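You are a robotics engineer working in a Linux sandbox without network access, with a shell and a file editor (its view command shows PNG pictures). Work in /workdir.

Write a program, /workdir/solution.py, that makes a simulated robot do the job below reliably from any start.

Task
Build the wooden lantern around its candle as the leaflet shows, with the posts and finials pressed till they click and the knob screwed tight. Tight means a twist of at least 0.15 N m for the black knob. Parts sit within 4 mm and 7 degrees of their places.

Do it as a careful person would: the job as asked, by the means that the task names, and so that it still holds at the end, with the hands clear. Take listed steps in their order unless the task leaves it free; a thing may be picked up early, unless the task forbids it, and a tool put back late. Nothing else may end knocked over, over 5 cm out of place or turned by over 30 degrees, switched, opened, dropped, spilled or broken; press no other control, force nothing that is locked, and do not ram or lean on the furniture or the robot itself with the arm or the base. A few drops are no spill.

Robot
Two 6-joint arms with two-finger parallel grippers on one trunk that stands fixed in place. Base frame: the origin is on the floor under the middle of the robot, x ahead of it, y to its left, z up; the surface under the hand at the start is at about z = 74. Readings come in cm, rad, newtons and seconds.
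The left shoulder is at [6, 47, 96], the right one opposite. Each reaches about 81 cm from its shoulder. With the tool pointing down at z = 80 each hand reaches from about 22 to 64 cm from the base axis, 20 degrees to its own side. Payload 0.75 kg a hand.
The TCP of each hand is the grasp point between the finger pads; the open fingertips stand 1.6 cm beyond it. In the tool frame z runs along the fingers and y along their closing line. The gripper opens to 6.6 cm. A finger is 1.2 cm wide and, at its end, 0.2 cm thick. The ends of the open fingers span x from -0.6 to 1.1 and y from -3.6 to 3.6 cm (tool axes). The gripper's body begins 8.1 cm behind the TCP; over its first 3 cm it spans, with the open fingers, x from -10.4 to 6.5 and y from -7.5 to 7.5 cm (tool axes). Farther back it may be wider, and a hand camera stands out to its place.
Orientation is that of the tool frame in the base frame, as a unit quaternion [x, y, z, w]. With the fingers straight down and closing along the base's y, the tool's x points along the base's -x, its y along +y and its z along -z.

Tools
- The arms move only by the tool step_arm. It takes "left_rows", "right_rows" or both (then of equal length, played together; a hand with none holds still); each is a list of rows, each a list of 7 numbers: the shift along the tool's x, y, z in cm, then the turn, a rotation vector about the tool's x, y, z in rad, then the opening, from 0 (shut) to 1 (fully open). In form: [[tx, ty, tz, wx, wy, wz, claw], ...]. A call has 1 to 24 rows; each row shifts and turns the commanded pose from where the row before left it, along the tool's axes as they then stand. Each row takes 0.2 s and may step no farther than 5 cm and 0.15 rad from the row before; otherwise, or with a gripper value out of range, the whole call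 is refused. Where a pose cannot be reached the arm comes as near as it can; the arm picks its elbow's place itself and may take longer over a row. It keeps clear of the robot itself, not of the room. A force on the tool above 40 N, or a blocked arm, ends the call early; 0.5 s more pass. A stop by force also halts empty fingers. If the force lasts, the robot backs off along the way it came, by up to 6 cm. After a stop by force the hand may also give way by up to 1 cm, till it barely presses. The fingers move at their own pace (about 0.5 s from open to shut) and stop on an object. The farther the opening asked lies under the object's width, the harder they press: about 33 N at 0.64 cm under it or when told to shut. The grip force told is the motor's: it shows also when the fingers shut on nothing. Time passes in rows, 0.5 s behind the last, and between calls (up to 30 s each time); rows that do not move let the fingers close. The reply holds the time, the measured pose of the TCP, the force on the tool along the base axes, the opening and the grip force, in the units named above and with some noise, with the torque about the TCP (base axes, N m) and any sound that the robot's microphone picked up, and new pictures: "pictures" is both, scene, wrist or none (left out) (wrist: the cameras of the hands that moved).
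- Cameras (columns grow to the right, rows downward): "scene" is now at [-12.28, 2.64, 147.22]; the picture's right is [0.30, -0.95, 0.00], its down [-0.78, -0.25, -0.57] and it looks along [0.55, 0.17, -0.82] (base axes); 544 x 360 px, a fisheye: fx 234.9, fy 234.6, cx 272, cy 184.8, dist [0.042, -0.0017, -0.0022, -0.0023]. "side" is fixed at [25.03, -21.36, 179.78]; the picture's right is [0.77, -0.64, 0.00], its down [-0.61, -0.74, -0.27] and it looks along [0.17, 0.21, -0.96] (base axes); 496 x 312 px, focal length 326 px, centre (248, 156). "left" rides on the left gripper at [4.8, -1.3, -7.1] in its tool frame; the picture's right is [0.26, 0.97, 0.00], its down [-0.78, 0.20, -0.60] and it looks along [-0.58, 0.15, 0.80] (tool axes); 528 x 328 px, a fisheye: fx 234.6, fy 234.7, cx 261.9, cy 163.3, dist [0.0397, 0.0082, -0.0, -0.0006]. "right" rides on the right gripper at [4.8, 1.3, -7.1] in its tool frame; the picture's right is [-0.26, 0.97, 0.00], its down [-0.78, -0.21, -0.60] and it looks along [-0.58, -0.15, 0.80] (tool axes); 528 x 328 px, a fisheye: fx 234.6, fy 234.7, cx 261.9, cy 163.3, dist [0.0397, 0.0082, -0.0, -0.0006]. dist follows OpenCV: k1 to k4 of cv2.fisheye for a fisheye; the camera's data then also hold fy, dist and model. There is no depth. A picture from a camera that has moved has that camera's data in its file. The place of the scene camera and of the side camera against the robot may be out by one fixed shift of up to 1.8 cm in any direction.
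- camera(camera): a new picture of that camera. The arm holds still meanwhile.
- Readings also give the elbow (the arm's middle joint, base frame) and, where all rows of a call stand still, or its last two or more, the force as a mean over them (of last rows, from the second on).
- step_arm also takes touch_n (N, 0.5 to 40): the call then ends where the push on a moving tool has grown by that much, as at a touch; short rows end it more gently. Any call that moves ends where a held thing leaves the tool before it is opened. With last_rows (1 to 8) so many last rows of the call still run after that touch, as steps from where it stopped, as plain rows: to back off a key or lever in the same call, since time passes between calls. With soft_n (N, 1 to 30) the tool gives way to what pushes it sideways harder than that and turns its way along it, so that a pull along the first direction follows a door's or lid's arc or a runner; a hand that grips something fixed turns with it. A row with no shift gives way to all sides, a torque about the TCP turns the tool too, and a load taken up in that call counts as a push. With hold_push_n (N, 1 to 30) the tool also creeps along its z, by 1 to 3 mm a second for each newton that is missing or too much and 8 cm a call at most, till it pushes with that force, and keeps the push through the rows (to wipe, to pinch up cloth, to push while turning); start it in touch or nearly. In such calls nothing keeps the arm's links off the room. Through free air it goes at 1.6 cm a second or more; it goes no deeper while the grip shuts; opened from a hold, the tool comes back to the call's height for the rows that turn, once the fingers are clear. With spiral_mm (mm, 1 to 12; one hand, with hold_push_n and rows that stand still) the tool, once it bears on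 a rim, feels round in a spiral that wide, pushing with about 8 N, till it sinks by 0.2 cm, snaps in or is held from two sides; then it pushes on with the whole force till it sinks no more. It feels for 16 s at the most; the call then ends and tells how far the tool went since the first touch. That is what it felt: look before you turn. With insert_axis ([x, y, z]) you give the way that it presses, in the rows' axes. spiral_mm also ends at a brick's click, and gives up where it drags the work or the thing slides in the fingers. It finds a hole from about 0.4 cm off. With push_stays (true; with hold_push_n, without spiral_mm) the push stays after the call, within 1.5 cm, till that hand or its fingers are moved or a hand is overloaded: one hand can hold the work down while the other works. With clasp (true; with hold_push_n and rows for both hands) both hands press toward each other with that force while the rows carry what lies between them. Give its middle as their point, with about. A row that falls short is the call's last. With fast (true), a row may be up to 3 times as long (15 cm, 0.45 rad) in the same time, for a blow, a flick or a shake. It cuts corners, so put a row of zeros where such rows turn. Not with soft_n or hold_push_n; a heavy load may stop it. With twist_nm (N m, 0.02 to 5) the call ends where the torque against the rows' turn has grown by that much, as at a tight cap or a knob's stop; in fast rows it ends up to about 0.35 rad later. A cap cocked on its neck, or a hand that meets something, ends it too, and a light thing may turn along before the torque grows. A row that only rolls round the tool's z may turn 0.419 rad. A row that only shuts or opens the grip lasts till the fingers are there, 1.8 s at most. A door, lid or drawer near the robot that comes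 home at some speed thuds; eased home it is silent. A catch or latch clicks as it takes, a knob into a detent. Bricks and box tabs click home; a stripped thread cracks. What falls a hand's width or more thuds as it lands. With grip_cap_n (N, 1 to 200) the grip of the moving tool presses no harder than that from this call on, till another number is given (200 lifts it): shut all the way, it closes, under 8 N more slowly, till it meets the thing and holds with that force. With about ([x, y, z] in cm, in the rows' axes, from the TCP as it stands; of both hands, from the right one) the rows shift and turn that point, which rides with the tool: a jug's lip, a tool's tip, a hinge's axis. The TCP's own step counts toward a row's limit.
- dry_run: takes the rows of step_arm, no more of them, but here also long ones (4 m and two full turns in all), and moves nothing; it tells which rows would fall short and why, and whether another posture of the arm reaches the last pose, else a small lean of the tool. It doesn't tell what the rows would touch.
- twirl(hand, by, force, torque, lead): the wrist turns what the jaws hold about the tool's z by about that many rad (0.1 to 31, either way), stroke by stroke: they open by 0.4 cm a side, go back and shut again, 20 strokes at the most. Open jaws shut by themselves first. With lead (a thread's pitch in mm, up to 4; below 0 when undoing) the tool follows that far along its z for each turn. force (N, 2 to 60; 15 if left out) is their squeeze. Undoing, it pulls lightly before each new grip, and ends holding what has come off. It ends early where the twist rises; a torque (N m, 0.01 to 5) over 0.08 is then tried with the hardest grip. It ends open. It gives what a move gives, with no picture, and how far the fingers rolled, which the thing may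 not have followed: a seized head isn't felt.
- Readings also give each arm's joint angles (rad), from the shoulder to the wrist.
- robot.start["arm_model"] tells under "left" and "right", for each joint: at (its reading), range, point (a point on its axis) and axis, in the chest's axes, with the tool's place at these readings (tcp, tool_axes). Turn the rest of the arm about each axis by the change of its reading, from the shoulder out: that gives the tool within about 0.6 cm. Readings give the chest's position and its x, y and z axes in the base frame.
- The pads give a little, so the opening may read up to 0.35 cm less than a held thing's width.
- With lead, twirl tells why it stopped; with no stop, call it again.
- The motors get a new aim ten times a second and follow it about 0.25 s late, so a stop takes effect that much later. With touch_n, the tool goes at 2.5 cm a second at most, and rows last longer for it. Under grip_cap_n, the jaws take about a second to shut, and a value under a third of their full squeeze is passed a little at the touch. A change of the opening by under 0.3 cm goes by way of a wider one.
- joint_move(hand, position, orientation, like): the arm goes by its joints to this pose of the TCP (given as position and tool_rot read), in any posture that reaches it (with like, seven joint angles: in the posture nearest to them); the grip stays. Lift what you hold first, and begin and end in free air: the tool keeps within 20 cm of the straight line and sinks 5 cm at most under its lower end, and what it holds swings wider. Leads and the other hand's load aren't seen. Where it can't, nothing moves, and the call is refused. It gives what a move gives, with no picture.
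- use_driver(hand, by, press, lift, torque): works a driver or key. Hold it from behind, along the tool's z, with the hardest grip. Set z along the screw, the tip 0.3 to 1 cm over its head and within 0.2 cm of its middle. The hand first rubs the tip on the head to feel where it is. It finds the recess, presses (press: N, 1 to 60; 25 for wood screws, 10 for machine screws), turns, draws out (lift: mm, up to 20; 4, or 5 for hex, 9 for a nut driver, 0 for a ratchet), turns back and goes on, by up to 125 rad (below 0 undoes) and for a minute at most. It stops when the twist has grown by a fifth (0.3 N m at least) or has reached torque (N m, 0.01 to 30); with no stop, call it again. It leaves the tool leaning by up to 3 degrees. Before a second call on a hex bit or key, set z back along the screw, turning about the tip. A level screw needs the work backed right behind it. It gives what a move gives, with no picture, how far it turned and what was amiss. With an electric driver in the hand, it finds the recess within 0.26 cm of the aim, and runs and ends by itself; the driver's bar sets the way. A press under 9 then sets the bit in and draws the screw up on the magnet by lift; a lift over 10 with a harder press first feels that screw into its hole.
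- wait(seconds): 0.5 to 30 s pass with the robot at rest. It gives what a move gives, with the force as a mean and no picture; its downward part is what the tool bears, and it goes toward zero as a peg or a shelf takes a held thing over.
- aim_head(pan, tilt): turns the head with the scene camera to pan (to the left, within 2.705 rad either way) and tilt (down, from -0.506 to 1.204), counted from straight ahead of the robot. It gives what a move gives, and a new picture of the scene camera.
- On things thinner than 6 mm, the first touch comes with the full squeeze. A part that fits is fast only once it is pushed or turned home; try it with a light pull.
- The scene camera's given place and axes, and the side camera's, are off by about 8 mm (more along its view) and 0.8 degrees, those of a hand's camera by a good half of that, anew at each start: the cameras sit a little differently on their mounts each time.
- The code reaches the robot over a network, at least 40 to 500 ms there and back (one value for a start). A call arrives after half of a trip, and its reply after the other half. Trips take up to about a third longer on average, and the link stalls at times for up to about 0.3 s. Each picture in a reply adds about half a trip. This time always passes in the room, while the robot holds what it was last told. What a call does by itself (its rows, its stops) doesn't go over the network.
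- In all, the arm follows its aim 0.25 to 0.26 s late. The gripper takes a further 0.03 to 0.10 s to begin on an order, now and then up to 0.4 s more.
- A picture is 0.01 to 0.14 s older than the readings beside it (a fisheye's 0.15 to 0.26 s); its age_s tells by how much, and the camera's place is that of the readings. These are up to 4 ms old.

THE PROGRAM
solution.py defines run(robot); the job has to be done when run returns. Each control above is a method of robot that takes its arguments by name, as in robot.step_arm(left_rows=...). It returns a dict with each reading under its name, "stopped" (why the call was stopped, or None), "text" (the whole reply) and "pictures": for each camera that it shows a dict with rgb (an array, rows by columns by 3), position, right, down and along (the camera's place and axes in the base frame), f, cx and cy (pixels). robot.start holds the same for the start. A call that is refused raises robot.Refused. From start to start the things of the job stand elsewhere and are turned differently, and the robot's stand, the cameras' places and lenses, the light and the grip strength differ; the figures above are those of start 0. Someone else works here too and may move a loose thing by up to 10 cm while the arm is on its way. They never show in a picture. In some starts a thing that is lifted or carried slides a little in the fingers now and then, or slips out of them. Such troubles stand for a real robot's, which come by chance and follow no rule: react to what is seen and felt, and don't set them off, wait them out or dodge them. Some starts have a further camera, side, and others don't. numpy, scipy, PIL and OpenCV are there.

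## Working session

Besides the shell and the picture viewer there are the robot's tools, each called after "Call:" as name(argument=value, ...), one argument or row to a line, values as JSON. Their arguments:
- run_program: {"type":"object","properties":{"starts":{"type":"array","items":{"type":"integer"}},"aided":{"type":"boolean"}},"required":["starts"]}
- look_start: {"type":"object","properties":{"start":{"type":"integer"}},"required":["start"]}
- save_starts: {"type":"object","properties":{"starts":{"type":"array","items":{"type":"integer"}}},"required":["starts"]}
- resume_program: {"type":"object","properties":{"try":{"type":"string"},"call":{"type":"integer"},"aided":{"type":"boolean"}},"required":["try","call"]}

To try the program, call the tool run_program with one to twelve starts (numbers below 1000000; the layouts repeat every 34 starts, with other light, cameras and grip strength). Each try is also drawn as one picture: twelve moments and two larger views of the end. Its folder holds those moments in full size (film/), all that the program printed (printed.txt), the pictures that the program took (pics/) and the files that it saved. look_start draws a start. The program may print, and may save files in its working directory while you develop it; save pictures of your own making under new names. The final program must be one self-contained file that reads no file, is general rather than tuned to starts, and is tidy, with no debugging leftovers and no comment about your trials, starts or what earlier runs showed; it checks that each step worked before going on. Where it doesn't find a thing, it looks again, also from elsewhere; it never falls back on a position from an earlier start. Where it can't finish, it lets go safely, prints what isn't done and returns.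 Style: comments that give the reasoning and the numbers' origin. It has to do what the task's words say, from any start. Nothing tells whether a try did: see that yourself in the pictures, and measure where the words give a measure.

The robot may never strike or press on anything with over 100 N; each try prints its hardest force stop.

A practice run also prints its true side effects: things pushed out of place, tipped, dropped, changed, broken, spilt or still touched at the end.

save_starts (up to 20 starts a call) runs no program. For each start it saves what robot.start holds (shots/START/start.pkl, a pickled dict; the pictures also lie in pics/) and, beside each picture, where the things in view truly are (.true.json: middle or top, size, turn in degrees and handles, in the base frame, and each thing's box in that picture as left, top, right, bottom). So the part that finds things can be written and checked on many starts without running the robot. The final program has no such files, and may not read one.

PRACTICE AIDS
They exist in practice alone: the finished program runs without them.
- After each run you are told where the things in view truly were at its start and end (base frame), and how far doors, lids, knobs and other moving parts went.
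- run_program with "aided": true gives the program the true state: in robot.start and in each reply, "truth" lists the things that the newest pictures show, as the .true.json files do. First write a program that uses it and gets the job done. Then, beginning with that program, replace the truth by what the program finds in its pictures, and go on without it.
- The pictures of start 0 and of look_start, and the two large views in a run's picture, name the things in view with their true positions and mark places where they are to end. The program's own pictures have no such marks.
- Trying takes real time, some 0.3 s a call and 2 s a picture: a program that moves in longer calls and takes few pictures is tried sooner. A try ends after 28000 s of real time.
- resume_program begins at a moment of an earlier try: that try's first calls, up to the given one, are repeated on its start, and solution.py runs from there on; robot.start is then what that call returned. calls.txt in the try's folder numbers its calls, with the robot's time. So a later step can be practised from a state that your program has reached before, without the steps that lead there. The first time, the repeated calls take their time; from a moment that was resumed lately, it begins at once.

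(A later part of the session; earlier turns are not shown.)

```bash
cd /workdir; cat src/i_job.py
```

```text
# ---------------------------------------------------------------- building

class Fitter:
    """Takes single parts and puts them in their seats."""
    TWIST = 0.22   # N m: the task's 0.15, with room for the error of the motors' torque
    PITCH = 1.5    # mm

    def __init__(self, bench):
        self.bench, self.world = bench, bench.world
        self.errand = None   # the plan at work, and where its part was taken

    def watch(self, plan):
        """Brings the other hand to where it sees the seat and is out of the way."""
        hand, bench, shape, seat = plan.hand, self.bench, plan.part.shape, plan.seat
        watcher, put, top = bench.other(hand), plan.goal @ plan.hold, seat.gates[0]
        poses = [shifted(put, height * UP) for height in (0, top + 1, top + 5)]
        poses += [T @ pose(-back * UP) for T in (put, plan.grasp()) for back in (0, 9)]
        poses += [put @ spin for spin in turns(8) if seat.screwed]
        solids = [hand.solids(hand.posture(T)) for T in poses]
        keep_off = sum(solids, hand.solids() + [(shape, shifted(plan.goal, height * UP)) for height in (0, top + 3)])
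        if seat.owner is not None:
            # The part's lower end and what it enters, seen across the view of the hand's own camera.
            points = np.vstack([carry(plan.goal, box_corners(top * UP, np.array([*shape.half[:2] + 0.7, high]))) for high in (0.3, 2.5)])
            screens = solids[1] + [(part.shape, part.pose()) for part in self.world.things if part.under(bench.base)]
            bench.travel(watcher, bench.viewpoint(watcher, points, 0.55, keep_off, screens, along=put[:3, 1]))
        elif Router(watcher, Room(keep_off), watcher.balls()).gap(watcher.q) < 4:
            bench.park(watcher)

    def sees(self, hand, part):
        sight = self.bench.look(hand).sights[part]
        return sight.share > 0.4 or sight.worth.sum() < 8

    def approach(self, plan):
        """Brings the open fingers round the part, looking on the way: someone may have moved it."""
        hand, part, bench, away = plan.hand, plan.part, self.bench, back_off(plan.part.kind)
        hand.open(hand.OPEN)
        backs = [back for back in (11, 9, 7, 5.5) if np.isfinite(strain(hand.posture(plan.grasp() @ pose(-back * UP))))]
        bench.travel(hand, hand.joints(plan.grasp() @ pose(-max(backs + [away]) * UP)))
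        part.loosen(bench.finder.doubt(part.kind, 0.1 if part.parent else 0.2))
        if not self.sees(hand, part):
            raise Missing(part)
        if not plan.lean[1, 2]:
            hand.open(plan.openings[0])
        hand.move(plan.grasp() @ pose(-(away - 1) * UP), step=1.6, tries=1)
        if not self.sees(hand, part):
            raise Missing(part)
        self.close_in(plan)

    def close_in(self, plan):
        for _ in range(3):
            plan.hand.move(plan.grasp(), step=0.8, tries=1)
            self.bench.look(plan.hand)
            if (abs(step_to(inverse(plan.grasp()) @ plan.hand.pose(), pose())[:3]) < [0.15, 0.15, 0.12]).all():
                return

    def take(self, plan):
        hand, part = plan.hand, plan.part
        self.approach(plan)
        before = inverse(hand.pose()) @ part.pose() @ plan.lean
        hand.open(0)
        if not hand.grips(part):
            raise Trouble(f'the fingers closed to {hand.gap} cm on the {part.kind}')
        # The pads centre the part between them and turn it flat against them.
        grip = carry(before, GRIPS[part.kind][0] * UP)
        square = turn(cross(before[:3, :3] @ plan.hold[:3, 1], np.array([0.0, 1, 0])))
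        part.put(pose(grip * [1, 0, 1], square) @ pose(-grip) @ before, np.zeros(6), hand.fingers)
        part.loosen([0.06, 0.03, 0.06, 0.006, 0.015, 0.01], about=grip)
        hand.held = part

    def lift(self, hand, seat):
        """Raises the held part straight up, till it is clear of the seat if it is in that."""
        inside = seat.owner is not None and seat.aside(hand.held) < 2
        height = max(seat.gates[0] - seat.height(hand.held), 0) if inside else 0
        hand.follow(hand.line(shifted(hand.pose(), max(height + 1.4, 2.5) * UP), 0.5), free=False)
        self.bench.look(hand)

    def check(self, hand, touched=False):
        """Looks at the part and its seat from both hands. A touch may have moved either."""
        if touched:
            hand.held.loosen([0.04, 0.02, 0.06, 0.008, 0.02, 0.008], about=TIP / 2)
            self.bench.base.loosen(spread(0.15, 0.002, 0.0002, 0.015))
        self.bench.look(hand)
        self.bench.look(self.bench.other(hand))

    def enter(self, hand, seat, gate):
        """Brings the part's lower end through the gate, the height at which it can catch.

        The fits leave about as much room as the arm's scatter, and a part that is dragged over a
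        rim only swings in the fingers. So it is aimed in free air and tried with a light touch,
        till it goes in. Where it lands on the rim tells how to aim the next time.
        """
        part, touched, aim, chance = hand.held, False, np.zeros(6), np.random.default_rng(0)
        for tries in range(30):
            hand.hover(nudged(seat.over(part, gate + (0.2 if tries else 0.3)), aim) @ inverse(part.local()), tries)
            if seat.aside(part, aim) > 0.15 and tries % 3 < 2 and not touched:
                continue
            self.check(hand, touched)
            touched = seat.aside(part, aim) < min(0.08 + 0.01 * tries, 0.2)
            if touched:
                depth = min(0.35, gate)
                held_up = hand.sink(seat.height(part) - gate + depth - (hand.pose() - hand.pose(hand.meant))[2, 3], 0.15)
                if held_up > 0.3 * depth:
                    self.check(hand, touched)
                if seat.height(part) < gate - 0.5 * depth or seat.screwed and seat.aside(part) < 0.12:
                    return
                # A part that catches though it looks right is seen wrongly by a little; the aim then roams.
                roam = chance.normal(0, min(0.008 * tries, 0.07), 6) * [1, 1, 0, 0, 0, 0.1]
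                aim = np.clip(0.85 * aim - 0.5 * seat.miss(part) + roam, -0.15, 0.15)
        raise Trouble(f'the {part.kind} does not go in')

    def lower(self, hand, seat, height):
        """Goes down to this height over the seat in short steps; tells whether nothing held the part up."""
        for step in itertools.chain((0.7, 1.0), itertools.repeat(1.5)):
            left = seat.height(hand.held) - height - (hand.pose() - hand.pose(hand.meant))[2, 3]
            if hand.sink(np.clip(left, 0.01, step), 0.3) > 0.65:
                return False
            if left < step:
                return True

    def insert(self, hand, seat, short):
        """Brings the held part down into the seat, all but the last short bit."""
        part = hand.held
        gates = [gate for gate in seat.gates if gate < seat.height(part) + 0.2]
        for _ in range(6):
            if gates:
                self.enter(hand, seat, gates.pop(0))
            clear = self.lower(hand, seat, gates[0] + 0.3 if gates else short - 0.2)
            self.check(hand, touched=True)
            if not gates and seat.height(part) < short + (0.5 if seat.clicks or short else 0.2):
                return
            if not clear or not gates:
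                gates.insert(0, seat.height(part))
        raise Trouble(f'the {part.kind} sticks')

    def click(self, hand):
        """Presses ever harder till the click is heard. The fingers slide along a part from about 24 N."""
        for force in (8, 14, 20, 26):
            if not self.bench.clicked():
                hand.press(force)
        hand.press(0)

    def screw(self, plan):
        """Twirls the knob, which rests on the screw's end, down its thread till the twist tells that it is tight."""
        hand, knob, seat = plan.hand, plan.part, plan.seat
        for k in range(5):
            reply = hand.call('twirl', hand=hand.side, by=[6.3, 12.6, 20, 31, 10][k], torque=self.TWIST, lead=self.PITCH)
            hand.assume(hand.q + hand.lead(hand.q, np.zeros(6)))
            hand.claw = hand.gap / hand.OPEN
            self.let_go(plan, max(seat.height(knob), 0))
            hand.reckon()
            knob.loosen(spread(0, 0.2, 0, 0))
            self.confirm(hand, knob)
            if seat.height(knob) < 0.15 and k:
                return
            R = (inverse(knob.pose()) @ hand.pose())[:3, :3]
            plan.hold = pose(GRIPS['knob'][0] * UP - R @ ((TIP[2] - GRIPS['knob'][1]) * UP), R)
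            hand.open(opening('knob'))
            self.close_in(plan)
            knob.put(inverse(hand.pose()) @ knob.pose(), np.zeros(6), hand.fingers)
        raise Trouble('the knob does not get tight')

    def let_go(self, plan, height=0.0):
        hand, part, seat, bench = plan.hand, plan.part, plan.seat, self.bench
        hand.open(plan.openings[1])
        hand.held = None
        if seat.owner is None:
            T = part.pose()
            part.put(upright([*T[:2, 3], seat.pose()[2, 3]], yaw_of(T)), bench.finder.doubt(part.kind, 0.2))
        else:
            part.put(inverse(seat.owner.pose()) @ seat.over(part, height), spread(0.04, 0.1, 0.006, 0.02), seat.owner)
            bench.base.loosen(spread(0.15, 0.002, 0.0002, 0.015))
        hand.move(hand.pose() @ pose(-back_off(part.kind) * UP), step=1.0, tries=1)
        hand.open(hand.OPEN)

    def confirm(self, hand, part):
        """Makes sure that a part is where it was left."""
        hands = [hand, self.bench.other(hand)] if part.parent else [hand]
        for _ in range(2):
            sights = [self.bench.look(either).sights[part] for either in hands]
            if max(sight.share for sight in sights) > 0.45 or sum(sight.worth.sum() for sight in sights) < 8:
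                return
            part.loosen(spread(0.3, 0.4 if part.parent else 0, 0.03, 0.1))
        raise Missing(part)

    def put(self, plan):
        """Brings the held part into the seat and leaves it there."""
        hand, part, seat, bench = plan.hand, plan.part, plan.seat, self.bench
        if not seat.has(part):
            bench.travel(hand, hand.joints(shifted(plan.goal, (seat.gates[0] + 1.2) * UP) @ inverse(part.local())))
            part.loosen([0.1, 0.02, 0.1, 0.004, 0.03, 0.006], about=TIP / 2)
        if seat.owner is None:
            bench.look(hand)
            hand.move(seat.over(part, 0.6) @ inverse(part.local()), step=0.6)
            self.lower(hand, seat, -0.2)
        elif seat.screwed:
            self.check(hand)
            if not seat.has(part):
                self.enter(hand, seat, seat.gates[0])
            return self.screw(plan)
        else:
            self.check(hand)
            self.insert(hand, seat, plan.grip.short)
        if seat.clicks and not bench.clicked():
            self.click(hand)
        self.let_go(plan)
        self.confirm(hand, part)

    def begin(self, plan):
        part = plan.part
        self.watch(plan)
        racked = part.parent is not None and part.parent.kind == 'rack'
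        origin = Seat(part.kind, part.parent, part.local(), [TENON]) if racked else Seat(part.kind, None, part.pose())
        self.errand = plan, plan.seat if plan.seat.has(part) else origin
        self.take(plan)

    def transfer(self, plan):
        self.begin(plan)
        if not plan.seat.has(plan.part):
            self.lift(plan.hand, plan.seat)
        self.put(plan)
        self.errand = None

    def slide(self, plan, poses):
        """Slides the base along the poses. Its peg is too short to carry it safely, so it is only just lifted."""
        hand = plan.hand
        self.begin(plan)
        path = [hand.q]
        for T in poses:
            path += hand.line(shifted(T, 0.3 * UP) @ inverse(plan.part.local()), 1.0, path[-1], slow=False)
        hand.follow(path[1:], free=False)
        self.lower(hand, plan.seat, -0.1)
        self.let_go(plan)
        self.confirm(hand, plan.part)
        self.errand = None

    def recover(self):
        """After a trouble, leaves the hand open and in free air. What it still holds goes back to where it was."""
        plan, origin = self.errand
        hand, part, seat = plan.hand, plan.part, plan.seat
        slipped = hand.held and not hand.grips(part)
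        if hand.held and not slipped:
            if part.kind == 'base' or seat.screwed and seat.has(part):
                self.let_go(plan, max(seat.height(part), 0))
            else:
                self.lift(hand, seat)
                hand.reckon()
                plan.seat, plan.goal = origin, origin.over(part, 0) if origin is seat else origin.pose()
                plan.openings = plan.openings[:1] * 2
                self.put(plan)
        else:
            if slipped:
                part.put(part.pose(), np.zeros(6))
            hand.held = None
            hand.open(max(plan.openings[0], hand.gap))
            back = hand.pose() @ pose(-back_off(part.kind) * UP)
            if norm(hand.pose()[:3, 3] - part.middle()) < part.shape.radius + 4 and np.isfinite(strain(hand.posture(back))):
                hand.move(back, tries=1)
            hand.open(hand.OPEN)
        hand.reckon()
        self.errand = None
        if slipped:
            raise Missing(part)


class Builder:
    """Does the leaflet's steps in their order."""
    TRIES = 4

    def __init__(self, robot):
        self.bench = Bench(robot)
        self.world, self.planner, self.fitter = self.bench.world, Planner(self.bench), Fitter(self.bench)
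        self.todo = ['survey', 'base'] + ORDER
        self.fitted, self.site = [], None
        self.lost = {}   # for each kind, where one was last seen that is no longer there

    def loose(self, kind):
        return [thing for thing in self.world.of(kind) if thing not in self.fitted]

    def seek(self, kind):
        """Makes sure that the parts of a kind that are still needed are known; at least one must be."""
        missing = self.todo.count(kind) - len(self.loose(kind))
        self.bench.search([kind] * missing, self.lost.pop(kind, None), [], 6 if self.loose(kind) else 14)
        if not self.loose(kind):
            raise Trouble(f'the {kind} is not to be found')

    def pairs(self, kind, base, roof=None):
        """The loose parts of a kind, each with a free seat.

        Racks are emptied from the front and seats are filled from the back: nothing then blocks reach or view.
        """
        side = SHOULDER['right' if kind == 'finial' else 'left']
        seats = [seat for seat in seats_for(kind, base, roof) if not any(seat.has(part) for part in self.fitted if part.kind == kind)]
        begun = [(part, seat) for part in self.loose(kind) for seat in seats if seat.has(part)]
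        return begun or list(zip(sorted(self.loose(kind), key=lambda part: norm(part.pose()[:3, 3] - SHOULDER['left'])),
                                 sorted(seats, key=lambda seat: -norm(seat.pose()[:3, 3] - side))))

    def make_room(self, part, seat, taken):
        """Sets a part aside if it lies on ground that is taken, or will be hard to bring to its seat when its turn comes."""
        before, base = set(ORDER[:ORDER.index(part.kind)]), Seat('base', None, self.site)
        lantern = [(SHAPES[kind], seat.pose()) for kind in sorted(before) for seat in seats_for(kind, base)] + [(SHAPES['base'], self.site)]
        for _ in range(3):
            plan = self.planner.plan(part, seat, self.bench.placed([part, *self.world.of('base', *before)]) + lantern, taken)
            if plan is None:
                return
            self.fitter.transfer(plan)

    def move_base(self):
        self.seek('base')
        base = self.bench.base
        self.site = self.planner.site(base)
        site, way = Seat('base', None, self.site), self.planner.slide(base.pose(), self.site)
        taken = Room([(base.shape, T) for T in way])
        # Tall things go first, and what lies in the way before what only has to change hands.
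        pairs = [pair for kind in dict.fromkeys(LOOSE) for pair in self.pairs(kind, site)]
        for part, seat in sorted(pairs, key=lambda pair: (self.planner.clear_of(pair[0].kind, pair[0].pose(), taken), -pair[0].shape.height)):
            self.make_room(part, seat, taken)
        for _ in range(3):
            if apart(base.pose(), self.site) < 2:
                return
            way = self.planner.slide(base.pose(), self.site)
            plan = self.planner.plan(base, site, via=[(0, T) for T in way[2:-2]])
            self.fitter.slide(plan, way[:1 + np.argmin([apart(T, plan.goal) for T in way])])
        raise Trouble('the base does not come along')

    def add(self, kind):
        self.seek(kind)
        part, seat = self.pairs(kind, self.bench.base, next(iter(self.world.of('roof')), None))[0]
        for _ in range(4):
            plan = self.planner.plan(part, seat)
            self.fitter.transfer(plan)
            if plan.seat is seat:
                break
        if seat.height(part) > 0.25 or seat.aside(part) > 0.35:
            raise Trouble(f'the {kind} is not quite in its place')
        if seat.clicks and not self.bench.clicked():
            raise Trouble(f'the {kind} has not clicked')
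        self.fitted.append(part)

    def step(self, name):
        if name == 'survey':
            self.bench.survey()
        elif name == 'base':
            self.move_base()
        else:
            self.add(name)

    def attempt(self, action, *arguments):
        """Tells whether the action went through; if not, prints why."""
        try:
            action(*arguments)
            return True
        except Trouble as trouble:
            print(f'Trouble: {trouble}')
            if isinstance(trouble, Missing) and trouble.thing in self.world.things:
                self.lost[trouble.thing.kind] = np.array([*trouble.thing.middle()[:2], TABLE + 1])
                self.world.things.remove(trouble.thing)
            return False

    def build(self):
        failures = 0
        while self.todo and failures < self.TRIES:
            if self.attempt(self.step, self.todo[0]):
                self.todo.pop(0)
                self.bench.heard.clear()
                failures = 0
            else:
                failures += 1
            for _ in range(3):
                if self.fitter.errand:
                    self.attempt(self.fitter.recover)
        for hand in self.bench.hands.values():
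            self.attempt(self.bench.park, hand)
        print('Not done: ' + ', '.join(self.todo) if self.todo else 'The lantern is built.')


def run(robot):
    Builder(robot).build()
```

```bash
cd /workdir; cat src/f_hand.py src/g_bench.py
```

```text
# ---------------------------------------------------------------- one arm

def camera_pose(data):
    U, _, V = np.linalg.svd(np.array([data['right'], data['down'], data['along']]).T)
    return pose(data['position'], U @ V)


class Hand:
    """Moves one arm, whose joints trail their commands by friction and sag.

    A joint only follows once its command leads it by a certain angle. That lead is added to each
    command, for the direction that the joint is to go in, and is learnt anew from each free move.
    """
    # The leads in rad, measured on these arms: the middle between both directions and half their
    # difference, each as a constant and as a share of the joint's load.
    SAG = np.array([[0, -4, -4, 0, -1, 1], [0, -9.5, -8, 0, 0, 0]]) / 1000
    PLAY = np.array([[2.1, 3.5, 2.5, 1.2, 2, 1.2], [0, 7.5, 5, 0, 0, 0]]) / 1000
    SCATTER = np.array([1.2, 2, 2.5, 3, 3.5, 3]) / 1000   # of a lead from move to move
    STIFFNESS = np.array([70, 265, 240, 70, 190, 20])   # N m a rad, measured by pressing
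    TICK = 0.00153   # the step of the joint readings
    OPEN = 6.6

    def __init__(self, robot, world, side, hands, heard):
        self.robot, self.side, self.hands, self.heard = robot, side, hands, heard
        start = robot.start
        self.wrist = Wrist(world, side, self.angles(start))
        mount = inverse(self.told(start)) @ camera_pose(start['pictures'][side])
        self.camera = Camera(world, mount, [0.35, 0.35, 0.5] + [0.006] * 3, self.wrist)   # the task's mounting error
        self.fingers = Thing(world, 'fingers', pose(), [0.08] * 3 + [0.002] * 3, self.wrist)
        self.claw, self.held = 1.0, None
        self.way, self.learnt = np.zeros(6), np.zeros((6, 2))   # for each joint: more sag, more play
        self.unsure = np.tile(np.diag([0.003, 0.002]) ** 2, (6, 1, 1))
        self.read(start)
        self.assume(self.q)
        self.window = Picture(start['pictures'][side], self.camera)
        self.hide(self.window)
        self.window.free = cv2.erode(self.window.free, np.ones((21, 21)))   # aims miss by some 10 px

    def told(self, reply):
        return pose(reply[f'{self.side}_position'], Rotation.from_quat(reply[f'{self.side}_tool_rot']).as_matrix())

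    def angles(self, reply):
        """The joint angles. They read in steps of 1.5 mrad; the tool's pose is told more finely and fills these in."""
        q = np.array(reply[f'{self.side}_joint angles'])[READINGS] * SIGNS[self.side]
        weights = 0.0005 / np.repeat([0.01, 0.0007], 3)
        slopes = np.vstack([jacobian(self.side, q) * weights[:, None], np.eye(6)])
        misses = np.pad(step_to(self.told(reply), linkage(self.side, q)[0]) * weights, (0, 6))
        return q + np.linalg.lstsq(slopes, misses, rcond=None)[0]

    @property
    def q(self):
        return self.wrist.q

    def read(self, reply):
        q = self.angles(reply)
        if abs(q - self.q).max() > 0.0006:   # less than that is the readings' own noise
            self.wrist.read(q)
        self.gap = reply[f'{self.side}_finger_gap']

    def call(self, tool, **arguments):
        try:
            reply = getattr(self.robot, tool)(**arguments)
        except self.robot.Refused as refusal:
            self.assume(self.q)
            raise Trouble(f'{tool} was refused: {refusal}') from None
        for hand in self.hands.values() if tool != 'camera' else ():
            hand.read(reply)
        self.heard += [sound for line in re.findall('heard: (.*)', reply['text']) for sound in line.split(', ')]
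        return reply

    def pose(self, q=None):
        """Where the fingers truly are, now or at the readings q."""
        return self.wrist.pose(q) @ self.fingers.local()

    def posture(self, T):
        """Roughly the readings at any number of poses; good enough to judge their strain."""
        errors = self.wrist.world.x[self.wrist.errors]
        return joints_for(self.side, pose(-errors[9:12]) @ T) - errors[:6]

    def joints(self, T, near=None):
        """The readings at which the fingers truly have the pose T, by Newton's method."""
        q = self.posture(T) if near is None else near
        for _ in range(6):
            miss = step_to(T, self.pose(q))
            if norm(miss * [1, 1, 1, 20, 20, 20]) < 0.005:
                break
            q = q + np.clip(np.linalg.solve(jacobian(self.side, q), miss), -0.3, 0.3)
        if norm(miss[:3]) > 0.1 or q[2] < CRANK + 0.2 or q[4] < 0.12 or (q < LOWEST).any() or (q > HIGHEST).any():
            raise Trouble(f'the {self.side} hand cannot reach there')
        return q

    def grips(self, part):
        """Whether the shut fingers have the part between them; the task says that the pads give by up to 0.35 cm."""
        return max(GRIPS[part.kind][2] - 0.4, 0.2) < self.gap < GRIPS[part.kind][2] + 0.3

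    def balls(self, gap=None):
        load = self.held and (self.held.shape, inverse(self.pose()) @ self.held.pose())
        return bulk(self.gap if gap is None else gap, load)

    def solids(self, q=None):
        """The hand and forearm as obstacles for the other hand."""
        _, points, axes = linkage(self.side, self.q if q is None else q)
        forearm = pose(points[2], np.c_[cross(axes[2], axes[3]), axes[2], axes[3]])
        return [(SHAPES['gripper'], self.pose(q)), (SHAPES['fingers'], self.pose(q)), (SHAPES['forearm'], forearm)]

    def lead(self, q, way):
        load = loads(self.side, q)
        return (self.SAG[0] + self.SAG[1] * load + self.learnt[:, 0]
                + way * (self.PLAY[0] + self.PLAY[1] * abs(load) + self.learnt[:, 1]))

    def learn(self, before, asked):
        """A small Kalman filter for each joint. One that has stuck shows only that it needs more than it got."""
        surprise = self.command - self.q - self.lead(self.q, self.way)
        stuck = abs(self.q - before) < 0.5 * self.TICK
        self.unsure += np.diag([0.0006, 0.0002]) ** 2 * (1 + 10 * min(norm(self.q - before), 1))
        for k in np.flatnonzero(asked & ~(stuck & (surprise * self.way < 0))):
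            lever = np.array([1, self.way[k]])
            gain = self.unsure[k] @ lever / (lever @ self.unsure[k] @ lever + self.SCATTER[k] ** 2)
            self.learnt[k] += gain * np.clip(surprise[k] + stuck[k] * self.way[k] * self.TICK, -0.01, 0.01)
            self.unsure[k] -= np.outer(gain, lever @ self.unsure[k])

    def rows(self, command):
        """The rows from the last command to this one, each within the tool's limits.

        The robot keeps steps to 0.01 cm and 0.01 degree; they are rounded here, or the remainders would add up.
        """
        count, rows = int(apart(self.aim, linkage(self.side, command)[0]) / 3.6) + 1, []
        for q in np.linspace(self.command, command, count + 1)[1:]:
            step = step_to(inverse(self.aim) @ linkage(self.side, q)[0], pose())
            shift, spin = step[:3].round(2), np.radians(np.degrees(step[3:]).round(2))
            self.aim = self.aim @ pose(shift, turn(spin))
            rows.append([*shift.tolist(), *spin.tolist(), self.claw])
        self.command = command
        return rows

    def play(self, rows):
        for k in range(0, len(rows), 24):
            reply = self.call('step_arm', **{f'{self.side}_rows': rows[k:k + 24]}, pictures='none')
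            if reply['stopped'] or 'out of reach' in reply['text']:
                self.assume(self.q)
                raise Trouble(f'the {self.side} arm was stopped: {reply["stopped"] or "out of reach"}')

    def follow(self, path, free=True, start=None):
        """Takes the joints through the readings of the path. Only a free move teaches their leads."""
        rows, before, moved = [], self.q, np.zeros(6, bool)
        at = self.q if start is None else start
        for q in path:
            going = abs(q - at) > 0.5 * self.TICK
            self.way, at, moved = np.where(going, np.sign(q - at), self.way), np.where(going, q, at), moved | going
            rows += self.rows(np.where(moved, q + self.lead(q, self.way), self.command))
        self.meant = path[-1]
        self.play(rows + self.rows(self.command))
        if free:
            self.learn(before, moved)

    def line(self, T, step, q=None, slow=True):
        """Readings along the straight line to T, from here or from the readings q, slowing down towards its end."""
        start, path, done = self.pose(q), [self.q if q is None else q], 0.0
        length = apart(start, T) + 1e-6
        while done < length:
            done = min(done + min(step, 0.12 + 0.5 * (length - done) if slow else step), length)
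            path.append(self.joints(nudged(start, step_to(T, start) * done / length), path[-1]))
        return path[1:]

    def move(self, T, step=1.0, within=0.3, tries=3):
        """Goes straight to T through free air, and makes good what is missing."""
        for _ in range(tries):
            self.follow(self.line(T, step))
            if apart(self.pose(), T) < within:
                return

    def open(self, gap):
        claw = float(np.clip(gap / self.OPEN, 0, 1))
        if claw != self.claw:
            self.claw = claw
            self.play(self.rows(self.command) * 2)

    def hover(self, T, tries):
        """Comes down to T from just above it, with every joint wound up in the way that it takes downwards.

        That repeats to half a millimetre. The leads become the mean of what these tries have needed.
        """
        q = self.joints(T, self.q)
        down = -np.linalg.inv(jacobian(self.side, q))[:, 2]
        self.way = self.way if tries else np.where(down < 0, -1.0, 1.0)
        above = q - 0.5 * down - 0.005 * self.way
        back, forth = (above + self.lead(q, sign * self.way) for sign in (-1, 1))
        commands = [(self.command + back) / 2, back, back, (back + forth) / 2, *np.linspace(forth, forth + q - above, 5)]
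        self.meant = q
        self.play([row for command in commands + commands[-1:] for row in self.rows(command)])
        self.learnt[:, 0] += (q - self.q) / (min(tries, 2) + 1.2)

    def sink(self, depth, step):
        """Goes on straight down from where the last move was meant to end; returns how far it is held up."""
        path = self.line(shifted(self.pose(self.meant), -depth * UP), step, self.meant, slow=False)
        self.follow(path, free=False, start=self.meant)
        return self.pose()[2, 3] - self.pose(self.meant)[2, 3]

    def press(self, force):
        """Presses straight down from where the tool rests, by loading each joint with its share of the force."""
        torques = -force * jacobian(self.side, self.q)[2] / 100
        command = self.q + self.lead(self.q, np.sign(torques) * (abs(torques) > 0.3)) + torques / self.STIFFNESS
        self.play([row for q in np.linspace(self.command, command, 5)[1:] for row in self.rows(q)])

    def assume(self, command):
        self.command, self.meant, self.aim = command, self.q, linkage(self.side, command)[0]

    def reckon(self):
        """Gives the arm a command that is known here: rows only tell it steps from its last one."""
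        self.assume(self.q + self.lead(self.q, np.zeros(6)))
        self.call('joint_move', hand=self.side, position=self.aim[:3, 3].tolist(),
                  orientation=Rotation.from_matrix(self.aim[:3, :3]).as_quat().tolist(),
                  like=np.insert(self.command * SIGNS[self.side], 2, 0).tolist())

    def sees(self, poses, points):
        """Which of the points the camera would show beside the open fingers, from each of the hand's poses."""
        cameras = poses @ self.camera.local()
        spots = self.window.pixels(carry(self.window.T, (points - cameras[:, None, :3, 3]) @ cameras[:, :3, :3]))
        return self.window.has(self.window.free, spots)

    def hide(self, picture):
        """Leaves this hand and its forearm out of the picture."""
        own = picture.camera is self.camera
        for side in (-1, 1):
            corners = [carry(self.pose(), section) for section in finger_corners(self.gap, side)]
            for near, far in zip(corners, corners[1:]):
                picture.blot(picture.free, np.vstack([near, far]), 3 if own else 1)
        for shape, T in [] if own else self.solids()[::2]:
            for block in shape.blocks:
                corners = carry(T, box_corners(*block))
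                if (carry(inverse(picture.T), corners)[:, 2] > 1).all():
                    picture.blot(picture.free, corners, 2)


# ---------------------------------------------------------------- looking about

class Bench:
    """Both hands, and what their cameras have shown of the table."""
    # The right hand's first views, mirrored for the left: the TCP from the middle between the
    # trays, tilt and roll. The first shows both trays and the base; then the roll changes by
    # degrees, so that each view's error is small by what the ones before have taught.
    SURVEY = [(0, -16, 27, 0.6, -2.9), (8, -40, 27, 0.6, -2.9), (-8, -52, 27, 0.5, -2.9), (-14, -10, 28, 0.5, -2.9),
              (-6, -24, 24, 0.15, -1.7), (-14, -10, 24, 0.2, -0.7), (-18, -26, 24, 0, 0.9), (-20, -46, 26, -0.2, 0)]
    CLEAR_VIEWS = unit(np.array([[-0.22, 0, 1], [-0.42, 0, 1]]))   # in the tool frame: over and between the fingertips

    def __init__(self, robot):
        self.world, self.hands, self.head, self.heard = World(), {}, None, []
        self.finder, self.surveyed = Finder(self.world), 0
        self.stand = self.world.add('stand', pose(), np.zeros(6))
        for side in HANDS:
            self.hands[side] = Hand(robot, self.world, side, self.hands, self.heard)

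    @property
    def base(self):
        return self.world.of('base')[0]

    def clicked(self):
        """A post or finial snaps as it goes home, and pops if it is drawn out again."""
        return [sound for sound in self.heard if sound in ('snap', 'pop')][-1:] == ['snap']

    def other(self, hand):
        return self.hands['left' if hand.side == 'right' else 'right']

    def visible(self):
        """The things whose shapes are known well enough to steer by."""
        return [thing for thing in self.world.things if thing.kind not in ('leaflet', 'wall', 'stand')]

    def placed(self, without=()):
        """Shapes and poses of all that is not in a hand."""
        return [(thing.shape, thing.pose()) for thing in self.world.things
                if thing not in without and not any(thing is hand.held for hand in self.hands.values())]

    def travel(self, hand, q):
        room = Room(self.placed() + self.other(hand).solids())
        if abs(q - hand.q).max() > hand.TICK:
            hand.follow(Router(hand, room, hand.balls()).way(hand.q, q))

    def aimed(self, hand, place, tilt, roll):
        """The readings for a pose that is given for the right hand, or its mirror image for the left."""
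        sign = 1 if hand.side == 'right' else -1
        place = np.array(place) * [1, sign, 1]
        way = place - SHOULDER[hand.side]
        return hand.posture(pose(place, tool_axes(np.arctan2(way[1], way[0]), tilt, sign * roll)))

    def park(self, hand):
        self.travel(hand, self.aimed(hand, (30, -50, 108), 0, 0))

    def look(self, hand, tries=2):
        """Takes a picture with a hand's camera and learns from it."""
        picture = Picture(hand.call('camera', camera=hand.side)['pictures'][hand.side], hand.camera)
        if hand.gap > 3 and not hand.held:
            hand.fingers.shape = finger_shape(hand.gap)
            self.world.study(picture, [hand.fingers], 1)
        for either in self.hands.values():
            either.hide(picture)
        world = self.world
        things = self.visible()
        before = world.x.copy(), world.P.copy()
        picture.sights = world.study(picture, things, tries)
        for thing, slips in self.slips():
            share = agreement([picture.sights[other] for other in things if other is thing or other.under(thing)])
            if share < 0.6 and picture.sights[thing].worth.sum() > 12:
                better, unknowns = world.trace(picture, thing, slips)
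                if better > max(share + 0.08, 0.5):
                    world.x, world.P = before
                    world.x[thing.unknowns] = unknowns
                    world.P[thing.unknowns, thing.unknowns] += 0.1 * slips.T @ slips
                    before = world.x.copy(), world.P.copy()
                    picture.sights = world.study(picture, things, tries)
        return picture

    def slips(self):
        """What can move unfelt, with its three likeliest steps: a part in the fingers, and the base on the table."""
        for part in filter(None, (hand.held for hand in self.hands.values())):
            pivot = np.array([0, 0.1, 0])
            yield part, np.array([[*cross(pivot, part.local()[:3, 3] - TIP / 2), *pivot], [0.4, 0, 0, 0, 0, 0], [0, 0, 0.5, 0, 0, 0]])
        for base in self.world.of('base'):
            if base.parent is None:
                yield base, np.diag([0.8, 0.8, 0, 0, 0, 0.1])[[0, 1, 5]]

    def look_with_head(self):
        data = self.hands['left'].call('aim_head', pan=0, tilt=0.9)['pictures']['scene']
        self.head = self.head or Camera(self.world, camera_pose(data), [0.8] * 3 + [0.012] * 3)   # the task's error
        picture = Picture(data, self.head)
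        for hand in self.hands.values():
            hand.hide(picture)
        return picture

    def find_trays(self):
        """Finds the large things from the head, and with them what stands in the trays' racks."""
        world, picture = self.world, self.look_with_head()
        trays, bases = (self.finder.guesses(kind, [picture], count, []) for kind, count in (('tray', 2), ('base', 1)))
        if len(trays) < 2 or not bases:
            raise Trouble('the trays and the base are not to be seen')
        rough, exact = spread(1.5, 0.02, 0.002, 0.08), spread(0.2, 0.01, 0.001, 0.005)
        left, right = (world.add('tray', T, rough) for _, T in sorted(trays, key=lambda guess: -guess[1][1, 3]))
        world.add('base', bases[0][1], rough)
        rack = world.add('rack', pose(), exact, left)
        world.add('sticks', pose(), exact, right)
        for x in RACK_PLACES:
            world.add('post', pose((x, POST_ROW, TRAY_FLOOR)), spread(0.1, 0.01, 0.006, 0.02), rack)
            world.add('panel', upright((x, PANEL_ROW, TRAY_FLOOR), np.pi / 2), spread(0.15, 0.01, 0.015, 0.015), rack)
        world.study(picture, world.of('tray', 'base'))
        self.finder.find_leaflet(picture)
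        world.add('wall', shifted(pose(right.pose()[:3, 3]), (0, -42, 0)), np.zeros(6))   # the nearest that the wall stands
        return picture

    def sweep(self):
        """Pictures of the whole table from both hands."""
        middle = np.mean([tray.pose()[:3, 3] for tray in self.world.of('tray')], 0)
        pictures = []
        for hand in self.hands.values():
            self.park(self.other(hand))
            for *offset, tilt, roll in self.SURVEY:
                q = self.aimed(hand, middle * [0.5, 0.5 if hand.side == 'right' else -0.5, 1] + [26, 0, 0] + offset, tilt, roll)
                if np.isfinite(strain(q)):
                    self.travel(hand, q)
                    pictures.append(self.look(hand, tries=8))
        return pictures

    def survey(self):
        world, finder = self.world, self.finder
        world.things = [self.stand]
        for hand in self.hands.values():
            hand.reckon()
        for hand in self.hands.values():
            self.park(hand)
        from_head = self.find_trays()
        pictures = self.sweep()
        world.study(from_head, world.of('tray', 'base', 'rack', 'post', 'panel'))
        for picture in pictures:
            world.anchor(picture, self.visible())
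        pictures.append(from_head)
        finder.find_front_edge(pictures)
        missing = list(LOOSE)
        for thing in finder.find(LOOSE, pictures):
            missing.remove(thing.kind)
        # What is still missing after a few more views is hidden, and is sought again when it is needed.
        self.search(missing, None, pictures, 5)
        self.surveyed = finder.coverage(pictures)[1]

    def search(self, kinds, near, pictures, views):
        """Looks for things: from several sides round the place where they were last, then where the table was seen least."""
        kinds, targets = list(kinds), []
        for view in range(views):
            if not kinds:
                break
            target = near if near is not None and view < 3 else self.least_seen(pictures, targets, near)
            targets.append(target)
            hands = sorted(self.hands.values(), key=lambda hand: norm(target - SHOULDER[hand.side]))
            hand = hands[target is near and view == 2]
            with contextlib.suppress(Trouble):
                eyes = [picture.T[:3, 3] for picture in pictures if picture.q is not None]
                self.travel(hand, self.viewpoint(hand, box_corners(target, np.array([7, 7, 0])), 1.25,
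                                                 self.other(hand).solids(), self.placed(), unlike=eyes))
                pictures.append(self.look(hand, tries=8))
                for thing in self.finder.find(kinds, pictures):
                    kinds.remove(thing.kind)

    def least_seen(self, pictures, tried, near):
        grid, weight = self.finder.coverage(pictures)
        need = np.exp(-(weight + self.surveyed * (near is None)) / 0.25) * self.finder.on_table(grid, 1)
        need *= (np.minimum(*(norm(grid - shoulder) for shoulder in SHOULDER.values())) < 80) & (abs(grid[..., 1] + 4) < 58)
        for thing in self.world.of('base', 'roof', 'leaflet'):   # nothing shows under or behind these
            beyond = abs(carry(inverse(upright(thing.pose()[:3, 3], yaw_of(thing.pose()))), grid)[..., :2])
            need *= (beyond > [15 if thing.kind == 'leaflet' else 7, thing.shape.half[1]]).any(-1)
        need = cv2.blur(need, (9, 9)) / (1 + (0 if near is None else norm(grid - near) / 25))
        for target in tried:
            need *= 0.3 + 0.7 * ramp(norm(grid - target), 6, 16)
        return grid[np.unravel_index(need.argmax(), need.shape)]

    def viewpoint(self, hand, points, slope, keep_off=(), in_the_way=(), along=None, unlike=()):
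        """A posture in which the camera looks down on the points at about this slope.

        The hand stays clear of the shapes to keep off. It looks rather along a level line, if one
        is given, and not from where the eyes were that it is to be unlike.
        """
        target, mount = points.mean(0), hand.camera.local()[:3, 3]
        way, poses = target - SHOULDER[hand.side], [hand.pose()]
        for swing, tilt, roll in itertools.product(np.arange(-0.9, 1, 0.3), np.arange(0, 1.5, 0.2), (0, -0.8, 0.8, -1.6, 1.6, -2.7, 2.7)):
            R = tool_axes(np.arctan2(way[1], way[0]) + swing, tilt, roll)
            poses += [pose(target - R @ (distance * aim + mount), R) for distance in (19, 22, 26, 30, 35) for aim in self.CLEAR_VIEWS]
        poses = np.array(poses)
        postures, eyes = hand.posture(poses), poses[:, :3, 3] + poses[:, :3, :3] @ mount
        postures[0] = hand.q
        rays, travel = unit(eyes - target), norm((postures - hand.q) * [1, 1, 1, 0.5, 0.5, 0.3])
        shown = hand.sees(poses, points)
        costs = (0.5 * strain(postures) + norm(eyes - target) / 8 + 4 * (np.arcsin(rays[:, 2]) - slope) ** 2
                 + 0.2 * travel + 0.3 * (travel > 0) + 6 * (1 - shown.mean(1)))
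        if along is not None:
            costs += 1.5 * (1 - (unit(rays[:, :2]) @ unit(along[:2])) ** 2)
        for eye in unlike:
            costs += 6 * ramp(rays @ unit(eye - target), 0.8, 1)
        router = Router(hand, Room(self.placed() + list(keep_off)), bulk(hand.OPEN))
        screens = [(shape, inverse(T)) for shape, T in [*in_the_way, (self.stand.shape, pose())]]
        best, tested = (np.inf, None), 0
        for k in np.argsort(costs):
            if costs[k] >= best[0] or tested > 60:
                break
            gap = router.gap(postures[k])
            if gap > 2.0:
                hidden = np.any([shape.hides(carry(back, points), carry(back, eyes[k])) for shape, back in screens], 0)
                best, tested = min(best, (costs[k] + 0.5 * max(4 - gap, 0) + 5 * (hidden & shown[k]).mean(), k)), tested + 1
        if best[1] is None:
            raise Trouble(f'the {hand.side} hand finds no place to look from')
        return postures[best[1]]
```

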